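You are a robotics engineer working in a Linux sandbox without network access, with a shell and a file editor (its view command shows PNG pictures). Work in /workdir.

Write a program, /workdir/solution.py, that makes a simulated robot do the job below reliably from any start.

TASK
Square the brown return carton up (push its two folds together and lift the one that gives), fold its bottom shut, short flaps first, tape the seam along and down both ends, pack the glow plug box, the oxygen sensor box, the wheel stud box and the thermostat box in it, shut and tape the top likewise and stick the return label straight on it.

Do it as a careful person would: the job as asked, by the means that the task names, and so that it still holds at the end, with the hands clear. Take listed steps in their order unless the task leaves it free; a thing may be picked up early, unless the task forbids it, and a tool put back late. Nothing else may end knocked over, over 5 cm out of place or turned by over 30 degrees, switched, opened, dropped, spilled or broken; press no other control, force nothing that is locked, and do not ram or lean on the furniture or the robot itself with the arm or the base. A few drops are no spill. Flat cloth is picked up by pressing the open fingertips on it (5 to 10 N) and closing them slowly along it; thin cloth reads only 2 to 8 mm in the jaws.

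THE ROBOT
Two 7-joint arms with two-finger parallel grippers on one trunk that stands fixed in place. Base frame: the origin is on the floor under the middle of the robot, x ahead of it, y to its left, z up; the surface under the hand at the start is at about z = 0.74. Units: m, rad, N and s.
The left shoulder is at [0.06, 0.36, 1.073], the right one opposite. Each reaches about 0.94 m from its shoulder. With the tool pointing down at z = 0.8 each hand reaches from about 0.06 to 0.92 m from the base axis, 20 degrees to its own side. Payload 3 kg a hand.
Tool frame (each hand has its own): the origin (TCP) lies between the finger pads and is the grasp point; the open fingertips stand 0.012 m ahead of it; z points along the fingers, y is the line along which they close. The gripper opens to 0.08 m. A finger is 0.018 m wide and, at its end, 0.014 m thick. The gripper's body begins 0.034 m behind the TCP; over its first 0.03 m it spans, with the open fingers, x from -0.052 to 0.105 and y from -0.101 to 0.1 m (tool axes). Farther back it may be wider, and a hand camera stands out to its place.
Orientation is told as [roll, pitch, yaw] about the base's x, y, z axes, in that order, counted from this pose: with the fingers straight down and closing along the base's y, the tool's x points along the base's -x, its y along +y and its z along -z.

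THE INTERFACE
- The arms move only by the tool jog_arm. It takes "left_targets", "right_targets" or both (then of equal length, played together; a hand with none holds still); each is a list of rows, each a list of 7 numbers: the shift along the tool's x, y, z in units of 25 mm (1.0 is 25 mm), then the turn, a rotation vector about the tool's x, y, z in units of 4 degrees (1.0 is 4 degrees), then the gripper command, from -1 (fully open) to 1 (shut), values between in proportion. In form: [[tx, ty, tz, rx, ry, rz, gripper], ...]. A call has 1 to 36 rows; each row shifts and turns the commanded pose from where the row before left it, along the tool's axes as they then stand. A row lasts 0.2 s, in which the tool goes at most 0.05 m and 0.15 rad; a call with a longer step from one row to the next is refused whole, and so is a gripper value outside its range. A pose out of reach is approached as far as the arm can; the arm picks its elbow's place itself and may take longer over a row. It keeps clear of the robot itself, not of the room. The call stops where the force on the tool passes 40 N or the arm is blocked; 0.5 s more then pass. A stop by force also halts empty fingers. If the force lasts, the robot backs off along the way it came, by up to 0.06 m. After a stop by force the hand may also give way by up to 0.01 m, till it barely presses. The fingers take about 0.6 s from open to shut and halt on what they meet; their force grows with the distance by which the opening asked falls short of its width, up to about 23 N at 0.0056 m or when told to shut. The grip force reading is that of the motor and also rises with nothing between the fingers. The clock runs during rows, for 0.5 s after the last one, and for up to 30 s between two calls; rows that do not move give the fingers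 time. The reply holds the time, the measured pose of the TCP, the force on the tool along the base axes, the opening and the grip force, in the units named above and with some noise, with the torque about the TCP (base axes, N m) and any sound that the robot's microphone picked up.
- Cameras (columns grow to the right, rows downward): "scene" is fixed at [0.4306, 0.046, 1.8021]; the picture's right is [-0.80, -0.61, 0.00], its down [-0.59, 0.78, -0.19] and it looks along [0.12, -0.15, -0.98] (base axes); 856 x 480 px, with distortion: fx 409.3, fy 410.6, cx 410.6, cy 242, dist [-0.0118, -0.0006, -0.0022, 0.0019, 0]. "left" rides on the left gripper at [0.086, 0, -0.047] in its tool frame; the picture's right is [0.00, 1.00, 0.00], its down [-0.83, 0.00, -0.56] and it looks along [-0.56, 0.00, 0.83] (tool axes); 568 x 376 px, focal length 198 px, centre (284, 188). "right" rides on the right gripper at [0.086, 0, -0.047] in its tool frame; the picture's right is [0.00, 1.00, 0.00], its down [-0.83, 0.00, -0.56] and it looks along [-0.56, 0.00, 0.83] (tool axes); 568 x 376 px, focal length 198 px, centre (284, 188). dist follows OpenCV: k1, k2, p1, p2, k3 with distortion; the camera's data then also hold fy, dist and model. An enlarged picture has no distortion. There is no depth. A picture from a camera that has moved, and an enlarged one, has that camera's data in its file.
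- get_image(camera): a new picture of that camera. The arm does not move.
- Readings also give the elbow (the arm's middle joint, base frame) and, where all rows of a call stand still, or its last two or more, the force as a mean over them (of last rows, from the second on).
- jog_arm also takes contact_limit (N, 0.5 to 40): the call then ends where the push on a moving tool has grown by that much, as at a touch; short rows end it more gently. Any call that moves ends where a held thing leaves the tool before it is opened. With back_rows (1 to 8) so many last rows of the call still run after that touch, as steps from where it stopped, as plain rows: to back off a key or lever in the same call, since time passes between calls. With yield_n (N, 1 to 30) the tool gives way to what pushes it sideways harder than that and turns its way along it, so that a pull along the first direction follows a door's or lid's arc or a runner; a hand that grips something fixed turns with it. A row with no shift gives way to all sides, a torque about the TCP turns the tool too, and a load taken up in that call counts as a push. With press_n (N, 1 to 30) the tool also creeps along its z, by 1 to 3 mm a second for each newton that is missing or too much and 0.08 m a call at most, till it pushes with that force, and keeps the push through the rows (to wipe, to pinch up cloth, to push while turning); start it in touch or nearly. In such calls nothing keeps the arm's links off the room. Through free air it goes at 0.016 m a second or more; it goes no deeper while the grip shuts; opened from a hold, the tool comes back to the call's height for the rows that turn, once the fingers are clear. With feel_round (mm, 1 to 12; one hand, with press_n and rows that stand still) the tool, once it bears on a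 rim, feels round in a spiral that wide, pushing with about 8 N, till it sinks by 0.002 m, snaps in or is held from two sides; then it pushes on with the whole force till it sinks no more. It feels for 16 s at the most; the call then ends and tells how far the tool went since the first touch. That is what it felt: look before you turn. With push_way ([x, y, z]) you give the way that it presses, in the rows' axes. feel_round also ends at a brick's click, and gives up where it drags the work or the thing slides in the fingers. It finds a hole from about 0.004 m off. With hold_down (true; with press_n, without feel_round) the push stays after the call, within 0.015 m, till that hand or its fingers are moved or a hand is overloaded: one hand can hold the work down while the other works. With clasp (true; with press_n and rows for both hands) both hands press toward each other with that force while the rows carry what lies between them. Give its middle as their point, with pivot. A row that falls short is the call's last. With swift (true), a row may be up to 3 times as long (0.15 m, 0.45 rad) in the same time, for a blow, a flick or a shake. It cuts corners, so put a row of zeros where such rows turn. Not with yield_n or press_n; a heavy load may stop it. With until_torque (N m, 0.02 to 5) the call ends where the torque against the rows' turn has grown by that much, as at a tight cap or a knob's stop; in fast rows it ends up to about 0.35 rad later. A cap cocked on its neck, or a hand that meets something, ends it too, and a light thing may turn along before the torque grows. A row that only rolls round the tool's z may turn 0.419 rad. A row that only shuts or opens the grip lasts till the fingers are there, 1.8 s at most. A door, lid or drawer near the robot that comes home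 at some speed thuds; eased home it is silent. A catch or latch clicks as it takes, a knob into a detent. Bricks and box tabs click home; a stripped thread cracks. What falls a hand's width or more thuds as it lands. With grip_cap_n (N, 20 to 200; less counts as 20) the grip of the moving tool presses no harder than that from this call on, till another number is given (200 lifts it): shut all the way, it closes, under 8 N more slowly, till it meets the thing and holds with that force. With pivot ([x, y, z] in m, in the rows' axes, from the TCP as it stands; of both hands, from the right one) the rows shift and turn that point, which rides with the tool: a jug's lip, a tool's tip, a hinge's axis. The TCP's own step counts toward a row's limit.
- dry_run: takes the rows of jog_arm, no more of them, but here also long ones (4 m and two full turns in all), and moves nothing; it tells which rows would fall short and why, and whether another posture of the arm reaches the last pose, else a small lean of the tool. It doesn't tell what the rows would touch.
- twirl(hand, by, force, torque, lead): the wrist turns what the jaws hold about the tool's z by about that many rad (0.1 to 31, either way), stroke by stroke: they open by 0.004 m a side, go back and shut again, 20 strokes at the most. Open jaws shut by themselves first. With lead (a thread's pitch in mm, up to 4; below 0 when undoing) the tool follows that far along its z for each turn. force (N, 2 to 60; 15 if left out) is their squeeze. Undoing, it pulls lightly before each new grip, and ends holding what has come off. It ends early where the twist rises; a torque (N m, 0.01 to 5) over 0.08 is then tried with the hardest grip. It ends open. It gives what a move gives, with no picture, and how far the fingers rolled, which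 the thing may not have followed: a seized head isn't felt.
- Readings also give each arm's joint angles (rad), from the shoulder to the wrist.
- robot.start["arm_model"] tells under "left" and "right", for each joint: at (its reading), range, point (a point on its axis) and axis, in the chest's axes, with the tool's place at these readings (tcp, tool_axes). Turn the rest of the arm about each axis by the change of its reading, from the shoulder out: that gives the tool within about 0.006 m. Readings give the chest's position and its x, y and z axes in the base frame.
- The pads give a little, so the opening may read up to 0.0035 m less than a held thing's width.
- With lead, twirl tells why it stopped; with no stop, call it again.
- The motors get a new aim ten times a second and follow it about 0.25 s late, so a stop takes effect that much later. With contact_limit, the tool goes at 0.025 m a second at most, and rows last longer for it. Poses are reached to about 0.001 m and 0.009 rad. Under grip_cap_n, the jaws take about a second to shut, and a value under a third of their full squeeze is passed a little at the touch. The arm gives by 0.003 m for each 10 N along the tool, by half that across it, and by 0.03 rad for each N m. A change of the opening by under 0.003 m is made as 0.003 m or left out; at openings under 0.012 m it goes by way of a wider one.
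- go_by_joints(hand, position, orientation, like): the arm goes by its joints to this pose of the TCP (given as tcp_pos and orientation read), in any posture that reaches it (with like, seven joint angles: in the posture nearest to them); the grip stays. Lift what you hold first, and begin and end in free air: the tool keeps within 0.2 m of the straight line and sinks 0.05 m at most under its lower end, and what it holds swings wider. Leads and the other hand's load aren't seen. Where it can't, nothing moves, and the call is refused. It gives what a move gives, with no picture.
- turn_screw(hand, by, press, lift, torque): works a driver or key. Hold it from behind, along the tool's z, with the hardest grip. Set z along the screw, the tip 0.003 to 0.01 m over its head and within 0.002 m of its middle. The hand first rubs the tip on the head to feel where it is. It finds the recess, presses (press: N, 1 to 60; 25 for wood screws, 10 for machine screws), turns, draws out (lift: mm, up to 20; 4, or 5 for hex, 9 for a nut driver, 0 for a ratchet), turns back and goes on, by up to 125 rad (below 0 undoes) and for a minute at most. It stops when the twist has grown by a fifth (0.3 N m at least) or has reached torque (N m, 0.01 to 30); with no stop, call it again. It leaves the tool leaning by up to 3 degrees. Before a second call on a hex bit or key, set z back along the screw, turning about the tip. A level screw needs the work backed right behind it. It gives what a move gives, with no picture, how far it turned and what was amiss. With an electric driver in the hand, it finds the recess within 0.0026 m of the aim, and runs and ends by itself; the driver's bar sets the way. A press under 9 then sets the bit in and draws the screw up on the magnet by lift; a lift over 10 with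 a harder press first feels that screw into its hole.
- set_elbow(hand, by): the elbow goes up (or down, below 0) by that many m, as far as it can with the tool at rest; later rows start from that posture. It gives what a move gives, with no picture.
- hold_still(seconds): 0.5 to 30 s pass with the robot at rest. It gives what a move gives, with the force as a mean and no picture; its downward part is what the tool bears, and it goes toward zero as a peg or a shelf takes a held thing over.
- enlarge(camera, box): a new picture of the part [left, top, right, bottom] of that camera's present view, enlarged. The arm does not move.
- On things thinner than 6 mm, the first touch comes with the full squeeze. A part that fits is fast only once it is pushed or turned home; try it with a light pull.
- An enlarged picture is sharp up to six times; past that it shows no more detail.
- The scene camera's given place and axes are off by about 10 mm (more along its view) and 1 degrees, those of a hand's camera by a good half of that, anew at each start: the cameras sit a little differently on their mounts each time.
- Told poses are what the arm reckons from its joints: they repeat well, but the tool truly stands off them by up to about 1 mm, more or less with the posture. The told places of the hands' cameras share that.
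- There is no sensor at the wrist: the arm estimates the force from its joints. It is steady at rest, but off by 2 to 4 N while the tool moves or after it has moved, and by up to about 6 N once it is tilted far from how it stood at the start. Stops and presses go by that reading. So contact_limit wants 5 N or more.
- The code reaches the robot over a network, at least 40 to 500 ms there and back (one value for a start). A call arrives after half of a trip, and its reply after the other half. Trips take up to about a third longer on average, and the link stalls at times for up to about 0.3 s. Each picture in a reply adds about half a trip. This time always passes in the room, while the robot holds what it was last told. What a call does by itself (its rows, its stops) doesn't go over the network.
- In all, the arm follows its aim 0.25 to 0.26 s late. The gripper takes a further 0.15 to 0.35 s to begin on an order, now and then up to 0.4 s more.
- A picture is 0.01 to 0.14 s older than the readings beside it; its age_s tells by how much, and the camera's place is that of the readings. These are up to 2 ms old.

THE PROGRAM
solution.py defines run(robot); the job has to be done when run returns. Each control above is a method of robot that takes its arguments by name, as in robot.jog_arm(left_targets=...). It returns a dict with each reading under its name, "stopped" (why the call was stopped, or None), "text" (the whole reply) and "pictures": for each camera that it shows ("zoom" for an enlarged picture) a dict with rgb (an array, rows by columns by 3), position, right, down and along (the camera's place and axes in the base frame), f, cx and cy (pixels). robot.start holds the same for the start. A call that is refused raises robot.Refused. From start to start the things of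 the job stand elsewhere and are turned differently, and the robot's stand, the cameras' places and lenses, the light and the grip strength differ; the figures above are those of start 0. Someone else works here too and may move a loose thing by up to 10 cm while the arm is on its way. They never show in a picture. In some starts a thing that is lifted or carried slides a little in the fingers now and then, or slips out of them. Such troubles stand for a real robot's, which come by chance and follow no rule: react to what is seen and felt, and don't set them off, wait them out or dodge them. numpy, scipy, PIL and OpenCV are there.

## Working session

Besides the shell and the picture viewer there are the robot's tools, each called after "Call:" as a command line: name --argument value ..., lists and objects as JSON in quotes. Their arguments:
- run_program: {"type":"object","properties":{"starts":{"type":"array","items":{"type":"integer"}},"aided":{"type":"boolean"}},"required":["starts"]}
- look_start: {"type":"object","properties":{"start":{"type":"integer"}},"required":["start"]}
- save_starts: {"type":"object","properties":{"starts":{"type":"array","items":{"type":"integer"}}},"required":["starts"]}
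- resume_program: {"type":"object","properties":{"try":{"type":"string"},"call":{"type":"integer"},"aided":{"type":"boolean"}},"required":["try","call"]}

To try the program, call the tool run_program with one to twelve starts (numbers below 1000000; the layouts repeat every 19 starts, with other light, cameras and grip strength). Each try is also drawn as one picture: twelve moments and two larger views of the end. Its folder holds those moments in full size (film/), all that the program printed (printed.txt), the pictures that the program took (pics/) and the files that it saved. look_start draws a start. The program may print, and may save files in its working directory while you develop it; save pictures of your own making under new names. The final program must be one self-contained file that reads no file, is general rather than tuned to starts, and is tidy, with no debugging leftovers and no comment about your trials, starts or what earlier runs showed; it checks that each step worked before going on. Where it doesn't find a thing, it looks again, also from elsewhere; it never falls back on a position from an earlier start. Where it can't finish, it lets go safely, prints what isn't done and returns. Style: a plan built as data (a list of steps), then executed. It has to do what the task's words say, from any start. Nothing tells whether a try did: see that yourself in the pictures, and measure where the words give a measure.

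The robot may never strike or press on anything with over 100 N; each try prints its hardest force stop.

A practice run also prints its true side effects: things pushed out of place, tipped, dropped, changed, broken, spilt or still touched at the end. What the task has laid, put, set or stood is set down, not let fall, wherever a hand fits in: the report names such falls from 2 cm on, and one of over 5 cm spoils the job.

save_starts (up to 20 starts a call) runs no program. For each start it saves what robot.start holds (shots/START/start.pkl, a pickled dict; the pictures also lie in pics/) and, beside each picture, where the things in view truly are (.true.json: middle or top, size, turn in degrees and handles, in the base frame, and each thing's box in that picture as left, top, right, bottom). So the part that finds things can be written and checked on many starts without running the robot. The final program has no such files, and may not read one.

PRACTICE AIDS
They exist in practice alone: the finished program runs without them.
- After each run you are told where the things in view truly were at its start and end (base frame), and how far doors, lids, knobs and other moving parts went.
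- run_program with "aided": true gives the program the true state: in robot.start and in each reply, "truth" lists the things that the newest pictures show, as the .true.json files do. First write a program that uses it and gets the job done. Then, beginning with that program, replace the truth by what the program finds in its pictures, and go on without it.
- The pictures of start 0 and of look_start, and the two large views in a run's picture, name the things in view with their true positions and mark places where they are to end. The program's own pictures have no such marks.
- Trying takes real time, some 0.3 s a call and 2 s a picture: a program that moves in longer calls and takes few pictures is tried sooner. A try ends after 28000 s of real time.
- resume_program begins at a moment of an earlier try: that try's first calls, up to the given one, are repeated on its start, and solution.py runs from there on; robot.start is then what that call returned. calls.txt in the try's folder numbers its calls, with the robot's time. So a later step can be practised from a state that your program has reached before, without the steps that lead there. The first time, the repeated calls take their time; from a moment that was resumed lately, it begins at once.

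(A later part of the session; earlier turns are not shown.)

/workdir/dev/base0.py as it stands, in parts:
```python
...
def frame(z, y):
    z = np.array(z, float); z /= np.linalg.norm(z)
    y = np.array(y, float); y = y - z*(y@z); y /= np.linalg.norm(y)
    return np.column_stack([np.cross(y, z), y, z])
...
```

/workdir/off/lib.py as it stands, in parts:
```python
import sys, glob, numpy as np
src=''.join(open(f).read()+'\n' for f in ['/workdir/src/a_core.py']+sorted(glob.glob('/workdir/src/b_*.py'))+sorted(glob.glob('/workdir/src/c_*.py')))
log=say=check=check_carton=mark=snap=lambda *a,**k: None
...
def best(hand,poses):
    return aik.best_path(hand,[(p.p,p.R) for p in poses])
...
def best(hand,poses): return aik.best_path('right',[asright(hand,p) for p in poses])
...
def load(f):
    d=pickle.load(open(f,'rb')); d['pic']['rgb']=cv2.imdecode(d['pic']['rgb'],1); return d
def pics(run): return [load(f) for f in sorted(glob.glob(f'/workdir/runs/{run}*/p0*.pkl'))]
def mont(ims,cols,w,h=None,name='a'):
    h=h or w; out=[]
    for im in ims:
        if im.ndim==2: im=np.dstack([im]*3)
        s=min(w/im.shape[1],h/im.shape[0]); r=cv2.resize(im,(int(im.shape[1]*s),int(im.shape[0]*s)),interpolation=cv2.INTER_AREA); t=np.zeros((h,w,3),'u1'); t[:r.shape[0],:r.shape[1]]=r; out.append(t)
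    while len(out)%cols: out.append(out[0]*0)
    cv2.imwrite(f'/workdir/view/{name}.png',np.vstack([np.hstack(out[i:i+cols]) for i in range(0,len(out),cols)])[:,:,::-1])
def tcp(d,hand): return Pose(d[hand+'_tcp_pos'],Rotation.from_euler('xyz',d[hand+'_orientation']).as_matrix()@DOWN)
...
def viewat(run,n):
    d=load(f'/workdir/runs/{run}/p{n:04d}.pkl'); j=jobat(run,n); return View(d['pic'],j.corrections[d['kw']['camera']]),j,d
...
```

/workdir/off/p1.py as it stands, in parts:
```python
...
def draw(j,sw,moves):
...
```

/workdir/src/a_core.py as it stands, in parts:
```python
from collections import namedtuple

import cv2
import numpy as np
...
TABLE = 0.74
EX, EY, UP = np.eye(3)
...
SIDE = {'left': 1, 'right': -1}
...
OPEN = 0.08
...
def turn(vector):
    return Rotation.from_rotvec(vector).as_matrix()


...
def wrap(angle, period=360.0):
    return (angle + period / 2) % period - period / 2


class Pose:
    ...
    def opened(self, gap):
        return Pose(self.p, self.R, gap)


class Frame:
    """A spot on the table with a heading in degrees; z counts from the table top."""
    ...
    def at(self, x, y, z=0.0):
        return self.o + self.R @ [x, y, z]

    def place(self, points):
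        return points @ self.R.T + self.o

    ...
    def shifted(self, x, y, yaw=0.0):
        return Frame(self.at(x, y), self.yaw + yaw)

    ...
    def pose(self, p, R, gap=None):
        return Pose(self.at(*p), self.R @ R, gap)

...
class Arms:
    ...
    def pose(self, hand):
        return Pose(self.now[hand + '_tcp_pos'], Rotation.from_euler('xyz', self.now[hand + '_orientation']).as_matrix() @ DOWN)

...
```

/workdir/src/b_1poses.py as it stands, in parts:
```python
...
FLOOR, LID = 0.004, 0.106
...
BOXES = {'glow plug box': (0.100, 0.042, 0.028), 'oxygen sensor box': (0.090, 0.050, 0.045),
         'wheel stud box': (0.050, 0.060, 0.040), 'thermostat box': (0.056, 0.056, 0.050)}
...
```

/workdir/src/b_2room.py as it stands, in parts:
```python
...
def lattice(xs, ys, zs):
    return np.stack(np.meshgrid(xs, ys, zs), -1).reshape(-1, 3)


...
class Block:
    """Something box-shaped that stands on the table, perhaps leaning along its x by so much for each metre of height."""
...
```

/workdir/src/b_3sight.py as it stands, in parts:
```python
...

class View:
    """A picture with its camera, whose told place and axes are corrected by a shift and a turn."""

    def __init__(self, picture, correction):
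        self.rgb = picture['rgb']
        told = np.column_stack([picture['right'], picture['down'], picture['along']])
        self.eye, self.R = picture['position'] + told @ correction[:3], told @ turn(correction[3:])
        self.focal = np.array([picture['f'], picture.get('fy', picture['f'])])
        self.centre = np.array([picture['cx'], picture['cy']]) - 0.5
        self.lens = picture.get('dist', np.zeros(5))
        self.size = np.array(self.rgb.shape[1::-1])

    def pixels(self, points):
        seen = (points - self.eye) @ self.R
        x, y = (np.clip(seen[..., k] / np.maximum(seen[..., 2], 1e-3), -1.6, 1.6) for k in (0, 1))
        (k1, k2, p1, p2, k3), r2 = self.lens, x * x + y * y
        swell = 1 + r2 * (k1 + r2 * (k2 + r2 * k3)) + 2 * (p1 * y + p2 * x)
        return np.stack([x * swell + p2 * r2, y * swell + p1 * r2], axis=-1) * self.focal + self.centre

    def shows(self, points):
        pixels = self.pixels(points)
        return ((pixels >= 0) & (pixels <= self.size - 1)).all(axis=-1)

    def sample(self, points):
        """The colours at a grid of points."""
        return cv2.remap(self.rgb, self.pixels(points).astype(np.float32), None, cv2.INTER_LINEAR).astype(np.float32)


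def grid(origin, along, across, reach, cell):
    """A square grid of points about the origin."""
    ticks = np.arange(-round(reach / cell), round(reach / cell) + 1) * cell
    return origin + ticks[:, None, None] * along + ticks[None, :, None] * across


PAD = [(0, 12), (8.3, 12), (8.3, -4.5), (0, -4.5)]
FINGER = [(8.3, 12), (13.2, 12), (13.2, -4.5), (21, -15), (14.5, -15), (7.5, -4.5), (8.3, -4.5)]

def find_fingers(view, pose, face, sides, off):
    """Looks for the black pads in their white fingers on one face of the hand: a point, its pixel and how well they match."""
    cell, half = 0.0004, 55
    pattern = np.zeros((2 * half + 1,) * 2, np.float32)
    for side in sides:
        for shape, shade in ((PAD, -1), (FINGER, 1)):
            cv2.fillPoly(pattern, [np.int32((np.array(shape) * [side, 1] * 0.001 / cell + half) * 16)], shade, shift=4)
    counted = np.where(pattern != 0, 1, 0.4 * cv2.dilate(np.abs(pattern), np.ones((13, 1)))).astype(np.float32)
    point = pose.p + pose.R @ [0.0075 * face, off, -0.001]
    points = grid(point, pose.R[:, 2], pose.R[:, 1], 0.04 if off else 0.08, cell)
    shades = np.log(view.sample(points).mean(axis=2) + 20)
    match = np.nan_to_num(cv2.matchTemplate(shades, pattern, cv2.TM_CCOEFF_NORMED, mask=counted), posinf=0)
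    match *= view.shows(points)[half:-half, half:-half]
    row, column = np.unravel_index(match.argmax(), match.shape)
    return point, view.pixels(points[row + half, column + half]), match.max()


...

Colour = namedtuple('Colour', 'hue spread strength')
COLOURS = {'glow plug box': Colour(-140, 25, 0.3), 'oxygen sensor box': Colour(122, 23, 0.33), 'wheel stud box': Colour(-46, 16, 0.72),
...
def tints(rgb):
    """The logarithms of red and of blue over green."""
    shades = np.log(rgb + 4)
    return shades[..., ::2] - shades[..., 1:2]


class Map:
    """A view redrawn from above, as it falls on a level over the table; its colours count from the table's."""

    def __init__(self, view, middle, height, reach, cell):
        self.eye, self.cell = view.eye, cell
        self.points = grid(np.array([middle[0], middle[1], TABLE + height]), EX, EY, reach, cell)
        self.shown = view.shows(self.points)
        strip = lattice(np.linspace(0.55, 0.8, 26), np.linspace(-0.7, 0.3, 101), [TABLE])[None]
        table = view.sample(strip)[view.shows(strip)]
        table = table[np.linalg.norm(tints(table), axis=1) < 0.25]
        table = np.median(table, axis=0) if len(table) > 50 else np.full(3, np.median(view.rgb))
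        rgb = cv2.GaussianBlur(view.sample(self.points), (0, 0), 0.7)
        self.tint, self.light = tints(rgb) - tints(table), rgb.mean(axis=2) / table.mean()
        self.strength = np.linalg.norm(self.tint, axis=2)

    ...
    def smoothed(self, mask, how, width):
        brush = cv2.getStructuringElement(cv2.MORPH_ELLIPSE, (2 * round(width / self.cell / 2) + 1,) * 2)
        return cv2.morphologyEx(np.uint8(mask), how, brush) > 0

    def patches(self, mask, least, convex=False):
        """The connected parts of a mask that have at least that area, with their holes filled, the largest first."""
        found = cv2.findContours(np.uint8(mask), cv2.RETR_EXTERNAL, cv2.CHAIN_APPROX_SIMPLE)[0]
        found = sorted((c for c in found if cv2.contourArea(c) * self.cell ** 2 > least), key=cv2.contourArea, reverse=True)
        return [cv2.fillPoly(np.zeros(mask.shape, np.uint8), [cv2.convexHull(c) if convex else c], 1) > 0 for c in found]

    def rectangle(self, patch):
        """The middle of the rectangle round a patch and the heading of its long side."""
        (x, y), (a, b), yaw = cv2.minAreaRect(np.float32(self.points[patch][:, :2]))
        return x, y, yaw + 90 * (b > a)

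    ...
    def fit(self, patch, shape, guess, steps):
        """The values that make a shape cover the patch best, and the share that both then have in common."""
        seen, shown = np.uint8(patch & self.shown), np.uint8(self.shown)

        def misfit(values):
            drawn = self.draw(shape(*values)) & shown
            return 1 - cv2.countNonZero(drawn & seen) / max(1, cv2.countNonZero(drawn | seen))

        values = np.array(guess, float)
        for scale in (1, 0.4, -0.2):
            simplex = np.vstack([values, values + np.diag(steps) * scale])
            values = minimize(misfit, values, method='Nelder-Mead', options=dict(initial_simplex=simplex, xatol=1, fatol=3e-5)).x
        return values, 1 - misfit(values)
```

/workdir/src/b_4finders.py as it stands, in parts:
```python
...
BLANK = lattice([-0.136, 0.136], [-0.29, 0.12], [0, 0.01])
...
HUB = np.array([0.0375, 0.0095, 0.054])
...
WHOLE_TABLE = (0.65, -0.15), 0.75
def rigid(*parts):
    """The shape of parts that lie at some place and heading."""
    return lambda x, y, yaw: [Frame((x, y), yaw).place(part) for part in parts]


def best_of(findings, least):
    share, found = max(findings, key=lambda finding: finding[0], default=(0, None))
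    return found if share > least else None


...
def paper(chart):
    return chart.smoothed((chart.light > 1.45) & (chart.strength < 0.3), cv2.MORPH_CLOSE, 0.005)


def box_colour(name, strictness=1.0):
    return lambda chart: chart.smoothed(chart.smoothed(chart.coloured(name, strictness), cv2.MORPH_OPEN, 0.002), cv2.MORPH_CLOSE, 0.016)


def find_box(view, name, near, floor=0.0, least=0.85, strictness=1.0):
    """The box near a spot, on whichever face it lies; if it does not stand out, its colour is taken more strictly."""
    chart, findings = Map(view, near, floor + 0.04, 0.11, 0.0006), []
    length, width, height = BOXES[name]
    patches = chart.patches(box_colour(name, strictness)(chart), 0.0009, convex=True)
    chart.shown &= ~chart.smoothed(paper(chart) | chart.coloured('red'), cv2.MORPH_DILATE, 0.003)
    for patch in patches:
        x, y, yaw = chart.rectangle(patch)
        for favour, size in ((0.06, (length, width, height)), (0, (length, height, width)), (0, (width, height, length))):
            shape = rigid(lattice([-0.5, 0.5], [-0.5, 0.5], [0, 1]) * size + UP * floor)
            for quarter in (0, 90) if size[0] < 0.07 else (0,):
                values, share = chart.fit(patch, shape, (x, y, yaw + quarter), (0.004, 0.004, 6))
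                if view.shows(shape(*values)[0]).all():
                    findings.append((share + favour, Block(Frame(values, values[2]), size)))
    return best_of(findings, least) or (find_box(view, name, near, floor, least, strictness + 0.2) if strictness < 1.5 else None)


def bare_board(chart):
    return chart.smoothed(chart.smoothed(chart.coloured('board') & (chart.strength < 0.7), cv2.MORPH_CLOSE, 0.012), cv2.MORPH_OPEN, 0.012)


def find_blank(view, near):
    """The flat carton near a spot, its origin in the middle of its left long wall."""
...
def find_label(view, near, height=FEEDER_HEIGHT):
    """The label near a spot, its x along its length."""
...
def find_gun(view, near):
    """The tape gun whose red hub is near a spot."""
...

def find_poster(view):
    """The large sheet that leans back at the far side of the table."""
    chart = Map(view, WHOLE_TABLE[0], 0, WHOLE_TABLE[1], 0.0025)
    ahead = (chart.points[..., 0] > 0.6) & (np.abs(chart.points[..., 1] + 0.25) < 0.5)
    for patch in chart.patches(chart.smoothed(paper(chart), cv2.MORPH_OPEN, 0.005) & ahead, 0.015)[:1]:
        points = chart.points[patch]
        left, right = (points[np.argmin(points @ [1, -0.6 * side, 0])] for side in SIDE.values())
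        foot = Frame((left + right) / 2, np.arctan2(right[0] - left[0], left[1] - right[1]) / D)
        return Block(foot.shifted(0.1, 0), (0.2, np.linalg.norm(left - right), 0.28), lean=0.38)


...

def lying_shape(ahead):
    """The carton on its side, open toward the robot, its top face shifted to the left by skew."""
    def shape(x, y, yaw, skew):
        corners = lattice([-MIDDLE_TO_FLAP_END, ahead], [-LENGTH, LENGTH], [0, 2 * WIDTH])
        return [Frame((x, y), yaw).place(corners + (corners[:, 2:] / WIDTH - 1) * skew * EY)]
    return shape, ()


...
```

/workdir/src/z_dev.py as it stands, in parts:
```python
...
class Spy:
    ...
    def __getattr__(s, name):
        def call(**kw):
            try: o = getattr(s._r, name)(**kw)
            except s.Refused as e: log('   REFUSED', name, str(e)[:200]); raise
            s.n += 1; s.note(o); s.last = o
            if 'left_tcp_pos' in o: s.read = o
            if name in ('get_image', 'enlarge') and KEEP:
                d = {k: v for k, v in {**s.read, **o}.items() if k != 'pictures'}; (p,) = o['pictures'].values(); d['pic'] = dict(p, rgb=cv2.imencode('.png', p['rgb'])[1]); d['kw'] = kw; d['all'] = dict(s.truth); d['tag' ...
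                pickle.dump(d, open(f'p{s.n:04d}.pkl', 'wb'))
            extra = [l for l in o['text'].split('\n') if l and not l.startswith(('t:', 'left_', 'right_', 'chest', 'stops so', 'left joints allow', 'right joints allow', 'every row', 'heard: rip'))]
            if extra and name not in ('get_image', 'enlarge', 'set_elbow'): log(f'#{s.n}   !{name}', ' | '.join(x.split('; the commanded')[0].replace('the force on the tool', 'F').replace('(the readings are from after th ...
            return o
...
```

```bash
cd /workdir && mkdir -p src/old/v084 && cp src/*.py src/old/v084/ && python3 - <<'E'
s=open('src/b_3sight.py').read()
a=s.index('class View:'); b=s.index('def grid(')
s=s[:a]+'''class View:
    """A hand camera's picture, its told place and axes corrected by a shift and a turn, with the colour that the table has in it."""

    def __init__(self, picture, correction=np.zeros(6), table=None):
        self.rgb, self.table = picture['rgb'], table
        told = np.column_stack([picture['right'], picture['down'], picture['along']])
        self.eye, self.R = picture['position'] + told @ correction[:3], told @ turn(correction[3:])
        self.focal, self.centre = picture['f'], np.array([picture['cx'], picture['cy']]) - 0.5
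        self.size = np.array(self.rgb.shape[1::-1])

    def slopes(self, points):
        seen = (points - self.eye) @ self.R
        return np.clip(seen[..., :2] / np.maximum(seen[..., 2:], 1e-3), -3, 3)

    def pixels(self, points):
        return self.slopes(points) * self.focal + self.centre

    def rays(self, pixels):
        rays = np.column_stack([(pixels - self.centre) / self.focal, np.ones(len(pixels))]) @ self.R.T
        return rays / np.linalg.norm(rays, axis=1, keepdims=True)

    def shows(self, points):
        """Whether the points are in the picture and not behind the hand's own open fingers."""
        pixels, (across, ahead) = self.pixels(points), np.moveaxis(self.slopes(points), -1, 0)
        hidden = (ahead > 0.75) | (ahead > 0.24) & (np.abs(across) > 0.26) & (np.abs(across) < 0.45 + ahead)
        return ((pixels >= 0) & (pixels <= self.size - 1)).all(axis=-1) & ~hidden

    def sample(self, points):
        """The colours at a grid of points."""
        return cv2.remap(self.rgb, self.pixels(points).astype(np.float32), None, cv2.INTER_LINEAR).astype(np.float32)


'''+s[b:]
a=s.index('def find_fingers('); b=s.index('Colour = ')
s=s[:a]+'''def find_fingers(view, pose):
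    """Looks for the black pads in the hand's own white fingers; gives points on them and their pixels."""
    cell, half, found = 0.0004, 55, []
    for side in (1, -1):
        pattern = np.zeros((2 * half + 1,) * 2, np.float32)
        for shape, shade in ((PAD, -1), (FINGER, 1)):
            cv2.fillPoly(pattern, [np.int32((np.array(shape) * [side, 1] * 0.001 / cell + half) * 16)], shade, shift=4)
        counted = np.where(pattern != 0, 1, 0.4 * cv2.dilate(np.abs(pattern), np.ones((13, 1)))).astype(np.float32)
        point = pose.p + pose.R @ [0.0075, side * pose.gap / 2, -0.001]
        points = grid(point, pose.R[:, 2], pose.R[:, 1], 0.04, cell)
        shades = np.log(view.sample(points).mean(axis=2) + 20)
        match = np.nan_to_num(cv2.matchTemplate(shades, pattern, cv2.TM_CCOEFF_NORMED, mask=counted), posinf=0)
        row, column = np.unravel_index(match.argmax(), match.shape)
        if match.max() > 0.6:
            found.append((point, view.pixels(points[row + half, column + half]), match.max()))
    return found


def matching_spots(pictures):
    """For each two pictures, the pixels at which they show the same small features."""
    sift = cv2.SIFT_create(contrastThreshold=0.02, enable_precise_upscale=True)
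    features = [(picture, *sift.detectAndCompute(cv2.cvtColor(picture['rgb'], cv2.COLOR_RGB2GRAY), None)) for picture in pictures]
    for (one, spots, looks), (other, other_spots, other_looks) in combinations(features, 2):
        pixels = np.array([(spots[best.queryIdx].pt, other_spots[best.trainIdx].pt) for best, second
                           in cv2.BFMatcher().knnMatch(looks, other_looks, k=2) if best.distance < 0.7 * second.distance]).reshape(-1, 2, 2)
        yield one, other, pixels[np.linalg.norm(pixels[:, 0] - pixels[:, 1], axis=1) > 4]


def camera_correction(pictures):
    """The shift and turn of a camera that make the rays to matching features meet, and how many then do."""
    pairs = list(matching_spots(pictures))

    def misses(correction):
        off = [correction[:3] / 0.008, correction[3:] / (0.6 * D)]
        for one, other, pixels in pairs:
            one, other = View(one, correction), View(other, correction)
            normals = np.cross(other.eye - one.eye, one.rays(pixels[:, 0]))
            off.append((normals * other.rays(pixels[:, 1])).sum(axis=1) / np.linalg.norm(normals, axis=1) * one.focal / 0.4)
        return np.concatenate(off)

    correction = np.zeros(6)
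    for tolerance in (10, 3, 1):
        correction = least_squares(misses, correction, x_scale=0.01, loss='cauchy', f_scale=tolerance).x
    return correction, (np.abs(misses(correction)) < 1.5).sum()


'''+s[b:]
s=s.replace('''        strip = lattice(np.linspace(0.55, 0.8, 26), np.linspace(-0.7, 0.3, 101), [TABLE])[None]
        table = view.sample(strip)[view.shows(strip)]
        table = table[np.linalg.norm(tints(table), axis=1) < 0.25]
        table = np.median(table, axis=0) if len(table) > 50 else np.full(3, np.median(view.rgb))
''','').replace("tints(rgb) - tints(table), rgb.mean(axis=2) / table.mean()","tints(rgb) - tints(view.table), rgb.mean(axis=2) / view.table.mean()")
s=s.replace('''class Map:''','''def table_colour(view):
    strip = lattice(np.linspace(0.57, 0.8, 24), np.linspace(-0.7, 0.3, 101), [TABLE])[None]
    colours = view.sample(strip)[view.shows(strip)]
    return np.median(colours[np.linalg.norm(tints(colours), axis=1) < 0.25], axis=0)


class Map:''')
open('src/b_3sight.py','w').write(s)
s=open('src/a_core.py').read().replace("from collections import namedtuple\n","from collections import namedtuple\nfrom itertools import combinations\n")
open('src/a_core.py','w').write(s)
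E
cat > off/h2.py <<'E'
exec(open('off/lib.py').read())
def gain(v,w):
    pts=(v.eye+v.rays(lattice(np.linspace(0,567,40),np.linspace(0,375,30),[1])[:,:2]))[None]; k=w.shows(pts)
    return v.sample(pts)[k].mean()/w.sample(pts)[k].mean()
u=np.r_[[1000]*3,[1/D]*3]; CAL={}
for r in sorted(glob.glob('runs/087*')):
    P=pics(r[5:]); C={}; B={}
    for hand in SIDE:
        ds=[d for d in P if d['kw']['camera']==hand and d['tag'][:1]=='v']
        c,n=camera_correction([d['pic'] for d in ds]); C[hand]=c; B[hand]=View(ds[0]['pic'],c); B[hand].table=table_colour(B[hand]); CAL[r[5:],hand]=(c,B[hand].table)
        c2,n2=camera_correction([d['pic'] for d in ds[:4]])
        s=f'{r[-3:]} {hand[0]} {np.round(c*u,1)} {n} d4={np.abs((c2-c)*u)[:3].max():.1f},{np.abs((c2-c)*u)[3:].max():.2f} '
        for d in P:
            if 'box' not in d['kw'] or d['kw']['camera']!=hand: continue
            v=View(d['pic'],c); v.table=B[hand].table*gain(v,B[hand]); n=d['tag']; t=d['all'][n]; p=np.array(t['centre'])
            f=find_box(v,n,p) if n in BOXES else find_label(v,p) if 'label' in n else find_gun(v,Frame(p,t['yaw']).at(*HUB)) if 'gun' in n else find_blank(v,p-[0,0.085,0])
            f=getattr(f,'frame',f)
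            s+=' '+n[:2]+('-' if f is None else '(%.1f,%.1f,%.0f)'%(*((f.o-p)[:2]*1000),wrap(f.yaw-t['yaw'],90)))
        print(s)
pickle.dump(CAL,open('off/cal087.pkl','wb'))
E
time python3 off/h2.py
```

```text
102 l [-6.  10.9 13.5  0.7  0.6  0.5] 237 d4=2.5,0.21  gl(1.9,10.9,2) ox(1.3,3.2,-1) wh(4.3,-0.3,-2) th(1.7,7.0,3) re(-3.0,1.4,-0)
102 r [ 3.   0.5  6.1 -0.3  0.6 -0.5] 443 d4=1.8,0.12  ca(1.6,-1.8,0)
103 l [ -4.2 -13.  -13.6  -1.6  -0.1  -0.1] 160 d4=11.8,0.93  gl(-1.1,-0.6,-1) ox(-0.8,1.9,-0) wh(2.4,-1.8,-0) th(1.0,-3.0,0) re(6.3,-1.2,-0)
103 r [ 4.9 -9.4 -0.3 -0.3  0.3 -0.6] 261 d4=3.8,0.03  ca(2.8,1.7,1)
105 l [-6.3  4.   8.2  0.4  0.  -0.2] 392 d4=0.6,0.03  gl(0.6,-0.4,0) ox(-0.1,-1.0,-3) wh(0.7,-0.9,-1) th(0.5,0.4,1) re(1.4,-0.2,1)
105 r [-17.   -2.9  15.3   0.1   1.4  -0.6] 181 d4=22.5,1.42  ca(-6.1,-7.7,2)
106 l [-9.9  2.3 -4.8 -0.9  0.5 -0.4] 313 d4=2.4,0.28  gl(0.6,-0.4,1) ox(1.0,1.1,0) wh(-0.4,-0.1,1) th(-0.3,1.5,-0) re(2.7,0.6,0)
106 r [ 3.1 -1.3 20.3  0.3  0.6 -0.5] 190 d4=0.8,0.03  re(-1.5,0.4,1) ca(-0.5,-6.4,1)
108 l [ 8.8 10.9  3.5  0.2 -0.9 -1. ] 203 d4=48.6,3.57  gl(1.0,4.0,0) ox(4.2,-0.9,1) wh(2.7,0.9,0) th(3.3,2.8,0) re(7.9,3.1,0)
108 r [-9.6  1.4  4.5  0.3  0.4 -0.5] 167 d4=1.8,0.03  ca(0.7,-7.3,0)
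109 l [-7.6 -3.9 -3.4 -0.8 -0.6  0.3] 427 d4=1.2,0.04  gl(0.5,0.0,-0) ox(-0.8,-0.7,1) wh(0.3,-0.4,1) th(0.2,-0.5,0) re(0.4,-1.2,-0)
109 r [-14.2   8.6  54.3   1.9   2.8  -3.9] 57 d4=40.9,3.17  ca-
113 l [  0.1   2.6 -10.    0.5   0.1  -0.1] 180 d4=3.7,0.34  gl(1.7,-1.2,-1) ox(1.4,0.6,-1) wh(1.2,0.6,-0) th(2.6,-0.2,-2) re(3.1,-0.1,-0)
113 r [-1.   6.4  9.7  0.6  0.3 -0.1] 401 d4=1.1,0.08  ca(2.8,2.0,-0)
115 l [ -5.9   4.7 -12.4  -0.2   0.7  -0.6] 198 d4=3.2,0.16  gl(1.9,-2.8,1) ox(3.2,-2.3,-0) wh(1.2,-0.2,1) th(1.9,0.3,0) re(5.3,-1.2,1)
115 r [ 0.3  2.1 15.   0.1  0.2 -0.1] 211 d4=4.2,0.15  re(1.4,1.3,0) ca(2.9,-0.8,0)
real	0m16.255s
user	0m18.750s
sys	0m0.775s
```

```bash
cd /workdir; python3 - <<'E'
exec(open('off/lib.py').read())
CAL=pickle.load(open('off/cal087.pkl','rb')); ims=[]
for r,h in (('087_start105','left'),('087_start109','left'),('087_start113','right')):
    ds=[d for d in pics(r) if d['kw']['camera']==h and d['tag'][:1]=='v']
    d=ds[3]; v=View(d['pic'],CAL[r,h][0]); pose=tcp(d,h); g=d[h+'_finger_gap']
    for side in (1,-1):
        point=pose.p+pose.R@[0.0075,side*g/2,-0.001]; cell=0.0002
        im=np.uint8(np.clip(v.sample(grid(point,pose.R[:,2],pose.R[:,1],0.026,cell))/255,0,1)**0.6*255).copy()
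        for sh in (PAD,FINGER): cv2.polylines(im,[np.int32((np.array(sh)*[side,1]*0.001/cell+130)*16)],True,(255,0,0),1,cv2.LINE_AA,4)
        ims.append(im)
mont(ims,6,261)
E
```

```text
(no output)
```

View /workdir/view/a.png

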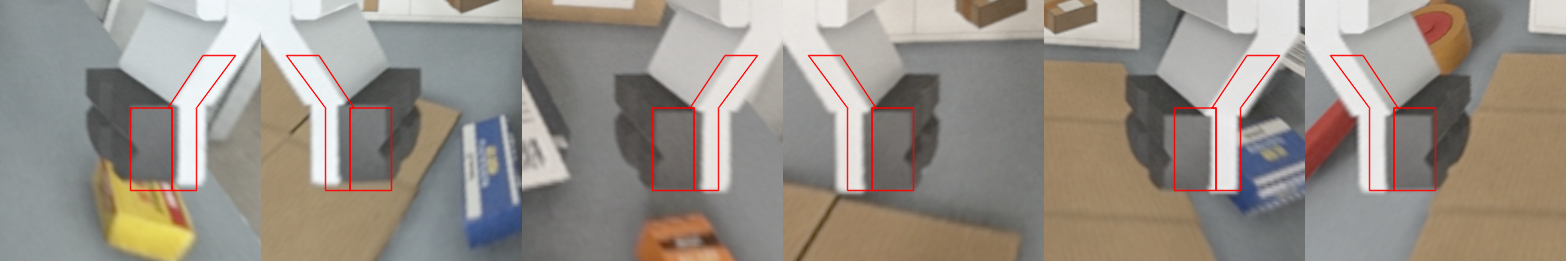

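```bash
cd /workdir && python3 - <<'E'
import pickle,glob
print(sum('dist' in pickle.load(open(f,'rb'))['pictures'][h] for f in glob.glob('shots/*/start.pkl') for h in ('left','right')), sorted({round(pickle.load(open(f,'rb'))['pictures'][h]['f']) for f in glob.glob('shots/*/start.pkl') for h in ('left','right')}))
s=open('src/b_3sight.py').read()
a=s.index('def find_fingers('); b=s.index('def matching_spots(')
s=s[:a]+'''def find_finger(view, pose, side):
    """Looks for the black pad in one of the hand's own white fingers; gives a point on it and its pixel."""
    cell, half = 0.0003, 73
    pattern = np.zeros((2 * half + 1,) * 2, np.float32)
    for shape, shade in ((PAD, -1), (FINGER, 1)):
        cv2.fillPoly(pattern, [np.int32((np.array(shape) * [side, 1] * 0.001 / cell + half) * 16)], shade, shift=4)
    counted = np.where(pattern != 0, 1, 0.4 * cv2.dilate(np.abs(pattern), np.ones((17, 1)))).astype(np.float32)
    face = pose.p + pose.R @ [0.0075, side * pose.gap / 2, -0.001]
    points = grid(face, pose.R[:, 2], pose.R[:, 1], 0.05, cell)
    shades = np.log(view.sample(points).mean(axis=2) + 20)
    match = np.nan_to_num(cv2.matchTemplate(shades, pattern, cv2.TM_CCOEFF_NORMED, mask=counted), posinf=0)
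    row, column = np.unravel_index(match.argmax(), match.shape)
    to_edge = pose.R[:, 1] * side * 0.008
    return face + to_edge, view.pixels(points[row + half, column + half] + to_edge)


'''+s[b:]
a=s.index('def camera_correction('); b=s.index('Colour = ')
s=s[:a]+'''def camera_correction(shots):
    """The shift and turn of a camera that put its fingers where it sees them and make the rays to matching features meet, and how many do."""
    pairs, correction = list(matching_spots([picture for picture, _ in shots])), np.zeros(6)

    def ray_misses(correction):
        for one, other, pixels in pairs:
            one, other = View(one, correction), View(other, correction)
            normals = np.cross(other.eye - one.eye, one.rays(pixels[:, 0]))
            yield from (normals * other.rays(pixels[:, 1])).sum(axis=1) / np.linalg.norm(normals, axis=1) * one.focal

    def misses(correction, fingers, tolerance):
        off = [(View(shots[0][0], correction).pixels(point) - pixel) / 0.05 for point, pixel in fingers]
        return np.concatenate(off + [correction[:3] / 0.008, correction[3:] / (0.6 * D), np.arctan(np.fromiter(ray_misses(correction), float) / tolerance)])

    for tolerance in (2.0, 0.7):
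        sightings = [[find_finger(View(picture, correction), pose, side) for picture, pose in shots] for side in (1, -1)]
        fingers = [(seen[0][0], np.median([pixel for _, pixel in seen], axis=0)) for seen in sightings]
        correction = least_squares(misses, correction, x_scale=0.01, args=(fingers, tolerance)).x
    return correction, sum(abs(miss) < 0.6 for miss in ray_misses(correction))


'''+s[b:]
open('src/b_3sight.py','w').write(s)
s=open('off/h2.py').read().replace("[d['pic'] for d in ds])","sh)").replace("[d['pic'] for d in ds[:4]]","sh[:4]").replace("        c,n=cam","        sh=[(d['pic'],tcp(d,hand).opened(OPEN)) for d in ds]\n        c,n=cam")
open('off/h2.py','w').write(s)
E
time python3 off/h2.py
```

```text
0 [198]
102 l [-0.8  4.6 -1.8 -0.6  0.1  0.2] 330 d4=0.1,0.05  gl(-0.3,1.8,0) ox(0.4,0.0,-1) wh(1.5,0.5,-0) th(0.1,1.4,1) re(-0.6,-1.3,0)
102 r [ 2.3  0.6 11.8 -0.1  0.7 -0.6] 418 d4=0.1,0.07  ca(1.8,-4.2,-0)
103 l [-4.2 -1.5 -0.7 -0.4 -0.2  0.3] 232 d4=0.1,0.10  gl(0.3,1.4,-1) ox(0.5,0.3,-1) wh(-1.0,-0.5,0) th(-1.8,0.9,-2) re(-2.1,0.3,-1)
103 r [ 3.6 -8.8  5.8 -0.2  0.3 -0.4] 246 d4=0.3,0.16  ca(3.2,-2.3,-0)
105 l [-5.   4.5 11.1  0.5 -0.1 -0.2] 378 d4=0.2,0.09  gl(0.2,0.6,0) ox(-1.1,0.5,-3) wh(-0.4,-0.3,-2) th(-0.2,-0.5,1) re(-0.7,-0.0,0)
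105 r [-0.   2.3 -1.4  0.1  0.2  0.3] 246 d4=0.2,0.12  ca(0.5,-1.0,1)
106 l [-10.5   3.1   1.8  -0.6   0.4  -0.1] 308 d4=0.1,0.07  gl(-0.2,1.6,0) ox(0.3,1.4,-0) wh(1.6,1.4,1) th(0.2,-0.3,-1) re(-0.9,1.6,-1)
106 r [ 6.4  0.4 18.2  0.3  0.3 -0.6] 182 d4=0.1,0.05  re(-0.4,0.5,0) ca(-1.5,-0.8,1)
108 l [ 0.4  6.4 13.   0.2 -0.3 -0.1] 279 d4=0.3,0.11  gl(-1.3,-1.2,-0) ox(-1.2,-0.1,-2) wh(0.0,-0.1,-1) th(-1.7,-0.2,-2) re(-2.5,0.3,0)
108 r [ 0.9  2.5 -2.   0.3 -0.3 -0. ] 173 d4=0.0,0.01  ca(2.2,-4.3,-0)
109 l [-8.3 -2.2 -1.  -0.5 -0.5  0.3] 408 d4=0.0,0.02  gl(0.1,0.5,-0) ox(-0.9,-0.7,1) wh(-0.3,-0.6,1) th(0.4,-0.6,0) re(-0.9,-0.7,-0)
109 r [ 8.9 -1.7  7.6  0.5  0.3 -0.2] 102 d4=0.1,0.06  ca(3.1,-6.8,-0)
113 l [ 0.8  1.6 -5.2  0.6 -0.   0. ] 159 d4=0.1,0.05  gl(0.8,0.8,-1) ox(-1.7,2.5,-1) wh(0.6,0.4,-2) th(0.3,-0.2,-3) re(-0.6,0.5,-0)
113 r [0.4 6.6 9.6 0.6 0.1 0. ] 400 d4=0.1,0.04  ca(3.5,2.0,-0)
115 l [-1.5  5.4 -3.   0.3  0.  -0.1] 217 d4=0.1,0.03  gl(0.3,-2.2,-0) ox(-1.1,-2.7,-0) wh(1.0,-3.4,2) th(0.2,-4.4,0) re(-1.5,-3.6,0)
115 r [ 1.3  2.6 15.7  0.2  0.1  0.2] 197 d4=0.2,0.08  re(0.7,0.8,-0) ca(4.4,-3.6,-0)
real	0m23.521s
user	0m25.773s
sys	0m1.181s
```

```bash
cd /workdir; python3 - <<'E'
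s=open('src/b_4finders.py').read()
a=s.index('def find_box('); b=s.index('def bare_board(')
s=s[:a]+'''def find_box(view, name, near, floor=0.0, least=0.87, strictness=1.0):
    """The box near a spot, on whichever face it lies; if it does not stand out, its colour is taken more strictly."""
    chart, findings = Map(view, near, floor + 0.04, 0.11, 0.0006), []
    length, width, height = BOXES[name]
    shown, counted = chart.shown, (chart.strength < 0.2) & (chart.light > 0.3) & (chart.light < 1.45)
    counted[::2, ::2] = True  # What may be print or a dim side counts only a quarter as much as bare table.
    for patch in chart.patches(box_colour(name, strictness)(chart), 0.0009, convex=True):
        x, y, yaw = chart.rectangle(patch)
        chart.shown = shown & (patch | counted)
        for favour, size in ((0.04, (length, width, height)), (0, (length, height, width)), (0, (width, height, length))):
            shape = rigid(lattice([-0.5, 0.5], [-0.5, 0.5], [0, 1]) * size + UP * floor)
            for quarter in (0, 90) if size[0] < 0.07 else (0,):
                values, share = chart.fit(patch, shape, (x, y, yaw + quarter), (0.004, 0.004, 6))
                if view.shows(shape(*values)[0]).all():
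                    findings.append((share + favour, Block(Frame(values, values[2]), size)))
    return best_of(findings, least) or (find_box(view, name, near, floor, least, strictness + 0.2) if strictness < 1.5 else None)


'''+s[b:]
a=s.index('def find_poster('); b=s.index('def lying_shape(')
s=s[:a]+'''def find_poster(view, front):
    """The large sheet that leans back at the far side of the table."""
    chart = Map(view, WHOLE_TABLE[0], 0, WHOLE_TABLE[1], 0.0025)
    ahead = (np.abs(chart.points[..., 0] - front - 0.45) < 0.2) & (np.abs(chart.points[..., 1] + 0.25) < 0.5)
    for patch in chart.patches(chart.smoothed(paper(chart), cv2.MORPH_OPEN, 0.005) & ahead, 0.012)[:1]:
        points = chart.points[patch]
        left, right = (points[np.argmin(points @ [1, -0.6 * side, 0])] for side in SIDE.values())
        foot = Frame((left + right) / 2, np.arctan2(right[0] - left[0], left[1] - right[1]) / D)
        return Block(foot.shifted(0.1, 0), (0.2, np.linalg.norm(left - right), 0.28), lean=0.38)


def find_table(view, side):
    """How near the table's top comes and how far to that side it goes; the floor is browner than it."""
    chart = Map(view, view.eye, 0, 0.6, 0.005)
    x, y = chart.points[:, 0, 0], chart.points[0, :, 1]
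    brown = np.clip(chart.tint @ [1, -1] - 0.09, -0.09, 0.09) * (chart.shown & (chart.strength < 0.33) & (chart.light < 1.5))
    front = x[np.argmax(np.cumsum(brown[:, np.abs(y + 0.2) < 0.45].sum(axis=1) + 0.01)[x < 0.7])]
    return front, y[::side][np.argmin(np.cumsum(brown[(x > front) & (x < front + 0.25)].sum(axis=0)[::side]))]


'''+s[b:]
open('src/b_4finders.py','w').write(s)
E
cat > off/h3.py <<'E'
exec(open('off/lib.py').read())
CAL=pickle.load(open('off/cal087.pkl','rb'))
for r in sorted(glob.glob('runs/087*')):
    P=pics(r[5:]); s=r[-3:]
    V={(d['kw']['camera'],d['tag']):View(d['pic'],*CAL[r[5:],d['kw']['camera']]) for d in P if d['tag'][:1]=='v'}
    for h in SIDE:
        for k in ('v0','v2'): fr,e=find_table(V[h,k],SIDE[h]); s+=' %.3f/%.2f'%(fr,e)
    T=P[-1]['all']; t=T.get('leaflet')
    for k in (('right','v1'),('right','v0')):
        p=find_poster(V[k],fr); s+=' P-' if p is None else ' P%s w%.2f %.0f'%(np.int32((p.frame.o-t['centre'])[:2]*1000) if t else '',p.size[1],wrap(p.frame.yaw-(t['yaw'] if t else 0),90))
    t=T['carton']; c=np.array(t['centre'])
    for k in (('right','v0'),('right','v1'),('right','v3'),('left','v1')):
        f=find_blank(V[k],c-[0,0.085,0]); s+=' b'+('-' if f is None else '(%.0f,%.0f)'%tuple((f.o-c)[:2]*1000))
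    print(s)
E
python3 off/h3.py; python3 - <<'E'
exec(open('off/lib.py').read())
E=[];bad=[]
for r in sorted(glob.glob('runs/084*')+glob.glob('runs/076*')):
    fs=sorted(glob.glob(r+'/p0*.pkl')); tab=None
    for f in fs:
        d=pickle.load(open(f,'rb'))
        if d['kw']['camera']!='left': continue
        v,j,d=viewat(r[5:],int(f[-8:-4]))
        if tab is None: tab=table_colour(v)
        v.table=tab
        if d['tag'] in ('grasp','held') or d['left_tcp_pos'][2]>1.0: continue
        for t in d.get('truth',[]):
            n=t['name']
            if n in BOXES and np.linalg.norm(np.subtract(t['centre'],d['left_tcp_pos'])[:2])<(0.03 if d['left_tcp_pos'][2]<0.9 else 0.13):
                ins=d['left_tcp_pos'][2]>0.9
                b=find_box(v,n,t['centre'],FLOOR*ins,0.75 if ins else 0.87)
                if b is None or tuple(b.size)!=BOXES[n]: bad.append((r[-2:],f[-8:-4],n[:3],ins,None if b is None else 'face'))
                else: E.append([ins,*((b.frame.o-t['centre'])[:2]*1000),wrap(b.frame.yaw-t['yaw'],90)])
E=np.array(E); print(len(E),bad)
for k in (0,1): print(k,np.percentile(np.abs(E[E[:,0]==k,1:]),[50,90,100],axis=0).T.ravel())
E
```

```text
102 0.344/0.40 0.341/0.40 0.347/-0.89 0.348/-0.89 P w0.42 0 P w0.42 -0 b(2,-7) b(-0,3) b(2,1) b(-2,-4)
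103 0.545/0.40 0.545/0.39 0.545/-0.89 0.545/-0.89 P w0.42 -6 P w0.30 -6 b(4,-2) b(-0,-2) b(4,5) b(-7,-2)
105 0.494/0.40 0.497/0.40 0.497/-0.90 0.494/-0.89 P w0.42 2 P w0.22 2 b(0,-2) b(0,-2) b(4,-5) b(-2,-5)
106 0.345/0.45 0.343/0.44 0.348/-0.84 0.348/-0.84 P[6 4] w0.42 -0 P[11  4] w0.42 -2 b(-0,-3) b(1,2) b(1,-4) b(3,-1)
108 0.497/0.40 0.495/0.40 0.497/-0.89 0.500/-0.90 P w0.42 -2 P w0.29 -1 b(3,-3) b(-0,1) b(2,-1) b-
109 0.399/0.44 0.397/0.45 0.402/-0.84 0.400/-0.84 P w0.41 -2 P w0.42 -2 b(3,-7) b(2,0) b(3,-7) b(2,-4)
113 0.496/0.35 0.497/0.34 0.496/-0.94 0.496/-0.94 P w0.42 5 P w0.31 5 b(4,3) b(3,4) b(4,-4) b(-3,-3)
115 0.495/0.49 0.497/0.49 0.499/-0.79 0.500/-0.80 P w0.42 -1 P w0.23 0 b(5,-5) b(-1,5) b(4,0) b(-4,-6)
79 [('38', '0390', 'oxy', True, None), ('38', '0411', 'oxy', True, None), ('62', '0385', 'whe', True, 'face')]
0 [0.93 1.63 3.23 0.66 2.35 3.38 0.62 1.01 1.57]
1 [  1.54   3.84 102.86   3.01   7.17  54.12   1.26  18.88  21.49]
```

```bash
cd /workdir && python3 - <<'E'
exec(open('off/lib.py').read())
CAL=pickle.load(open('off/cal087.pkl','rb')); ims=[]
for r in ('087_start109','087_start115'):
    P=pics(r); d=[d for d in P if d['kw']['camera']=='right' and d['tag']=='v3'][0]; v=View(d['pic'],*CAL[r,'right']); t=d['all']['carton']; c=np.array(t['centre'])
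    ch=Map(v,c-[0,0.085,0],0.01,0.26,0.001); im=np.uint8(v.sample(ch.points)).copy()
    for m,col in ((bare_board(ch),(0,255,0)),(ch.draw(rigid(BLANK)(*c[:2],t['yaw']+90)),(255,0,0))):
        cv2.drawContours(im,cv2.findContours(np.uint8(m),cv2.RETR_EXTERNAL,cv2.CHAIN_APPROX_SIMPLE)[0],-1,col,1)
    ims.append(im[80:440])
v,j,d=viewat('076_start38',390); v.table=np.array([90,95,97.]); ch=Map(v,d['all']['oxygen sensor box']['centre'],0.044,0.11,0.0006); im=np.uint8(v.sample(ch.points)); im[~ch.shown]//=2; ims.append(im)
mont(ims,3,521,360)
E
```

```text
(no output)
```

View /workdir/view/a.png

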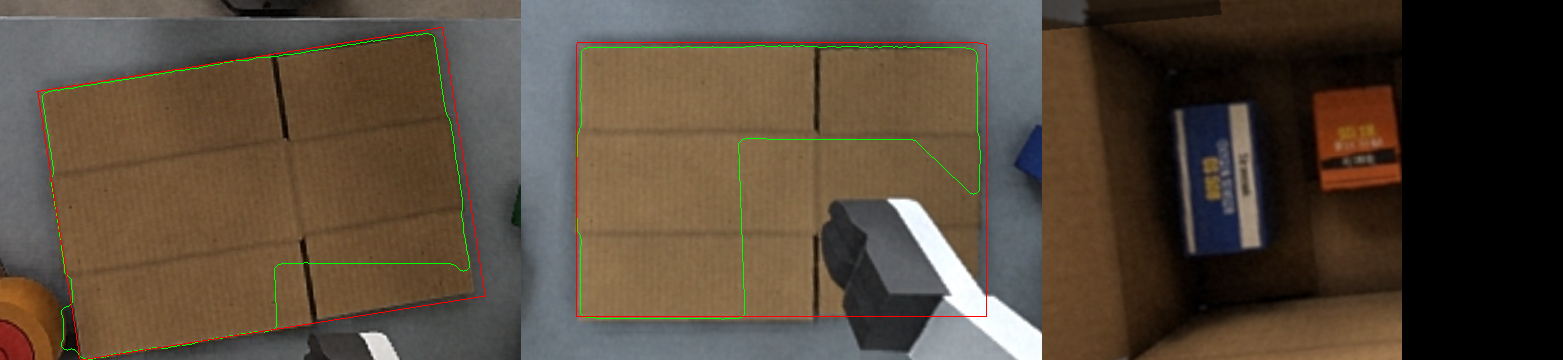

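```bash
cd /workdir; python3 - <<'E'
exec(open('off/lib.py').read())
CAL=pickle.load(open('off/cal087.pkl','rb')); S=[]
for r in sorted(glob.glob('runs/087*')):
    P=pics(r[5:]); t=P[-1]['all']['carton']; c=np.array(t['centre'])
    for d in P:
        k=(d['kw']['camera'],d['tag'])
        if k in (('right','v0'),('right','v1'),('right','v3'),('left','v1'),('left','v3')):
            v=View(d['pic'],*CAL[r[5:],k[0]]); ch=Map(v,c-[0,0.085,0],0.01,0.3,0.001); p=ch.patches(bare_board(ch),0.05)
            if p: S.append((ch,np.uint8(p[0]&ch.shown),Frame(c,t['yaw']+90),v))
def model(q):
    x0,x1,y0,y1,z0,z1=np.array(q)/1000
    return np.array([[x,y,z] for x in (x0,x1) for y,z in ((y0,z0),(y1,z1))])
def cost(q): return np.mean([cv2.countNonZero((ch.draw([f.place(model(q))])&np.uint8(ch.shown))^p) for ch,p,f,_ in S])
q=np.array([-136,136,-288,117,11,5.])
for s in (3,-1.5): q=minimize(cost,q,method='Nelder-Mead',options=dict(initial_simplex=np.vstack([q,q+np.eye(6)*s]),xatol=0.1,fatol=1)).x
print(q,cost(q))
BLANK=model(q); E=[]
for ch,p,f,v in S:
    g=find_blank(v,f.at(0,-0.085))
    if g: E.append([*(g.o-f.o)[:2]*1000,g.yaw-f.yaw])
print(len(E),len(S),np.percentile(np.abs(E),[50,90,100],axis=0).T.ravel())
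E
```

```text
[-133.78  136.7  -286.39  117.94   11.08    1.92] 1937.2307692307693
39 39 [0.68 2.26 3.39 1.22 2.98 3.38 0.19 0.51 1.13]
```

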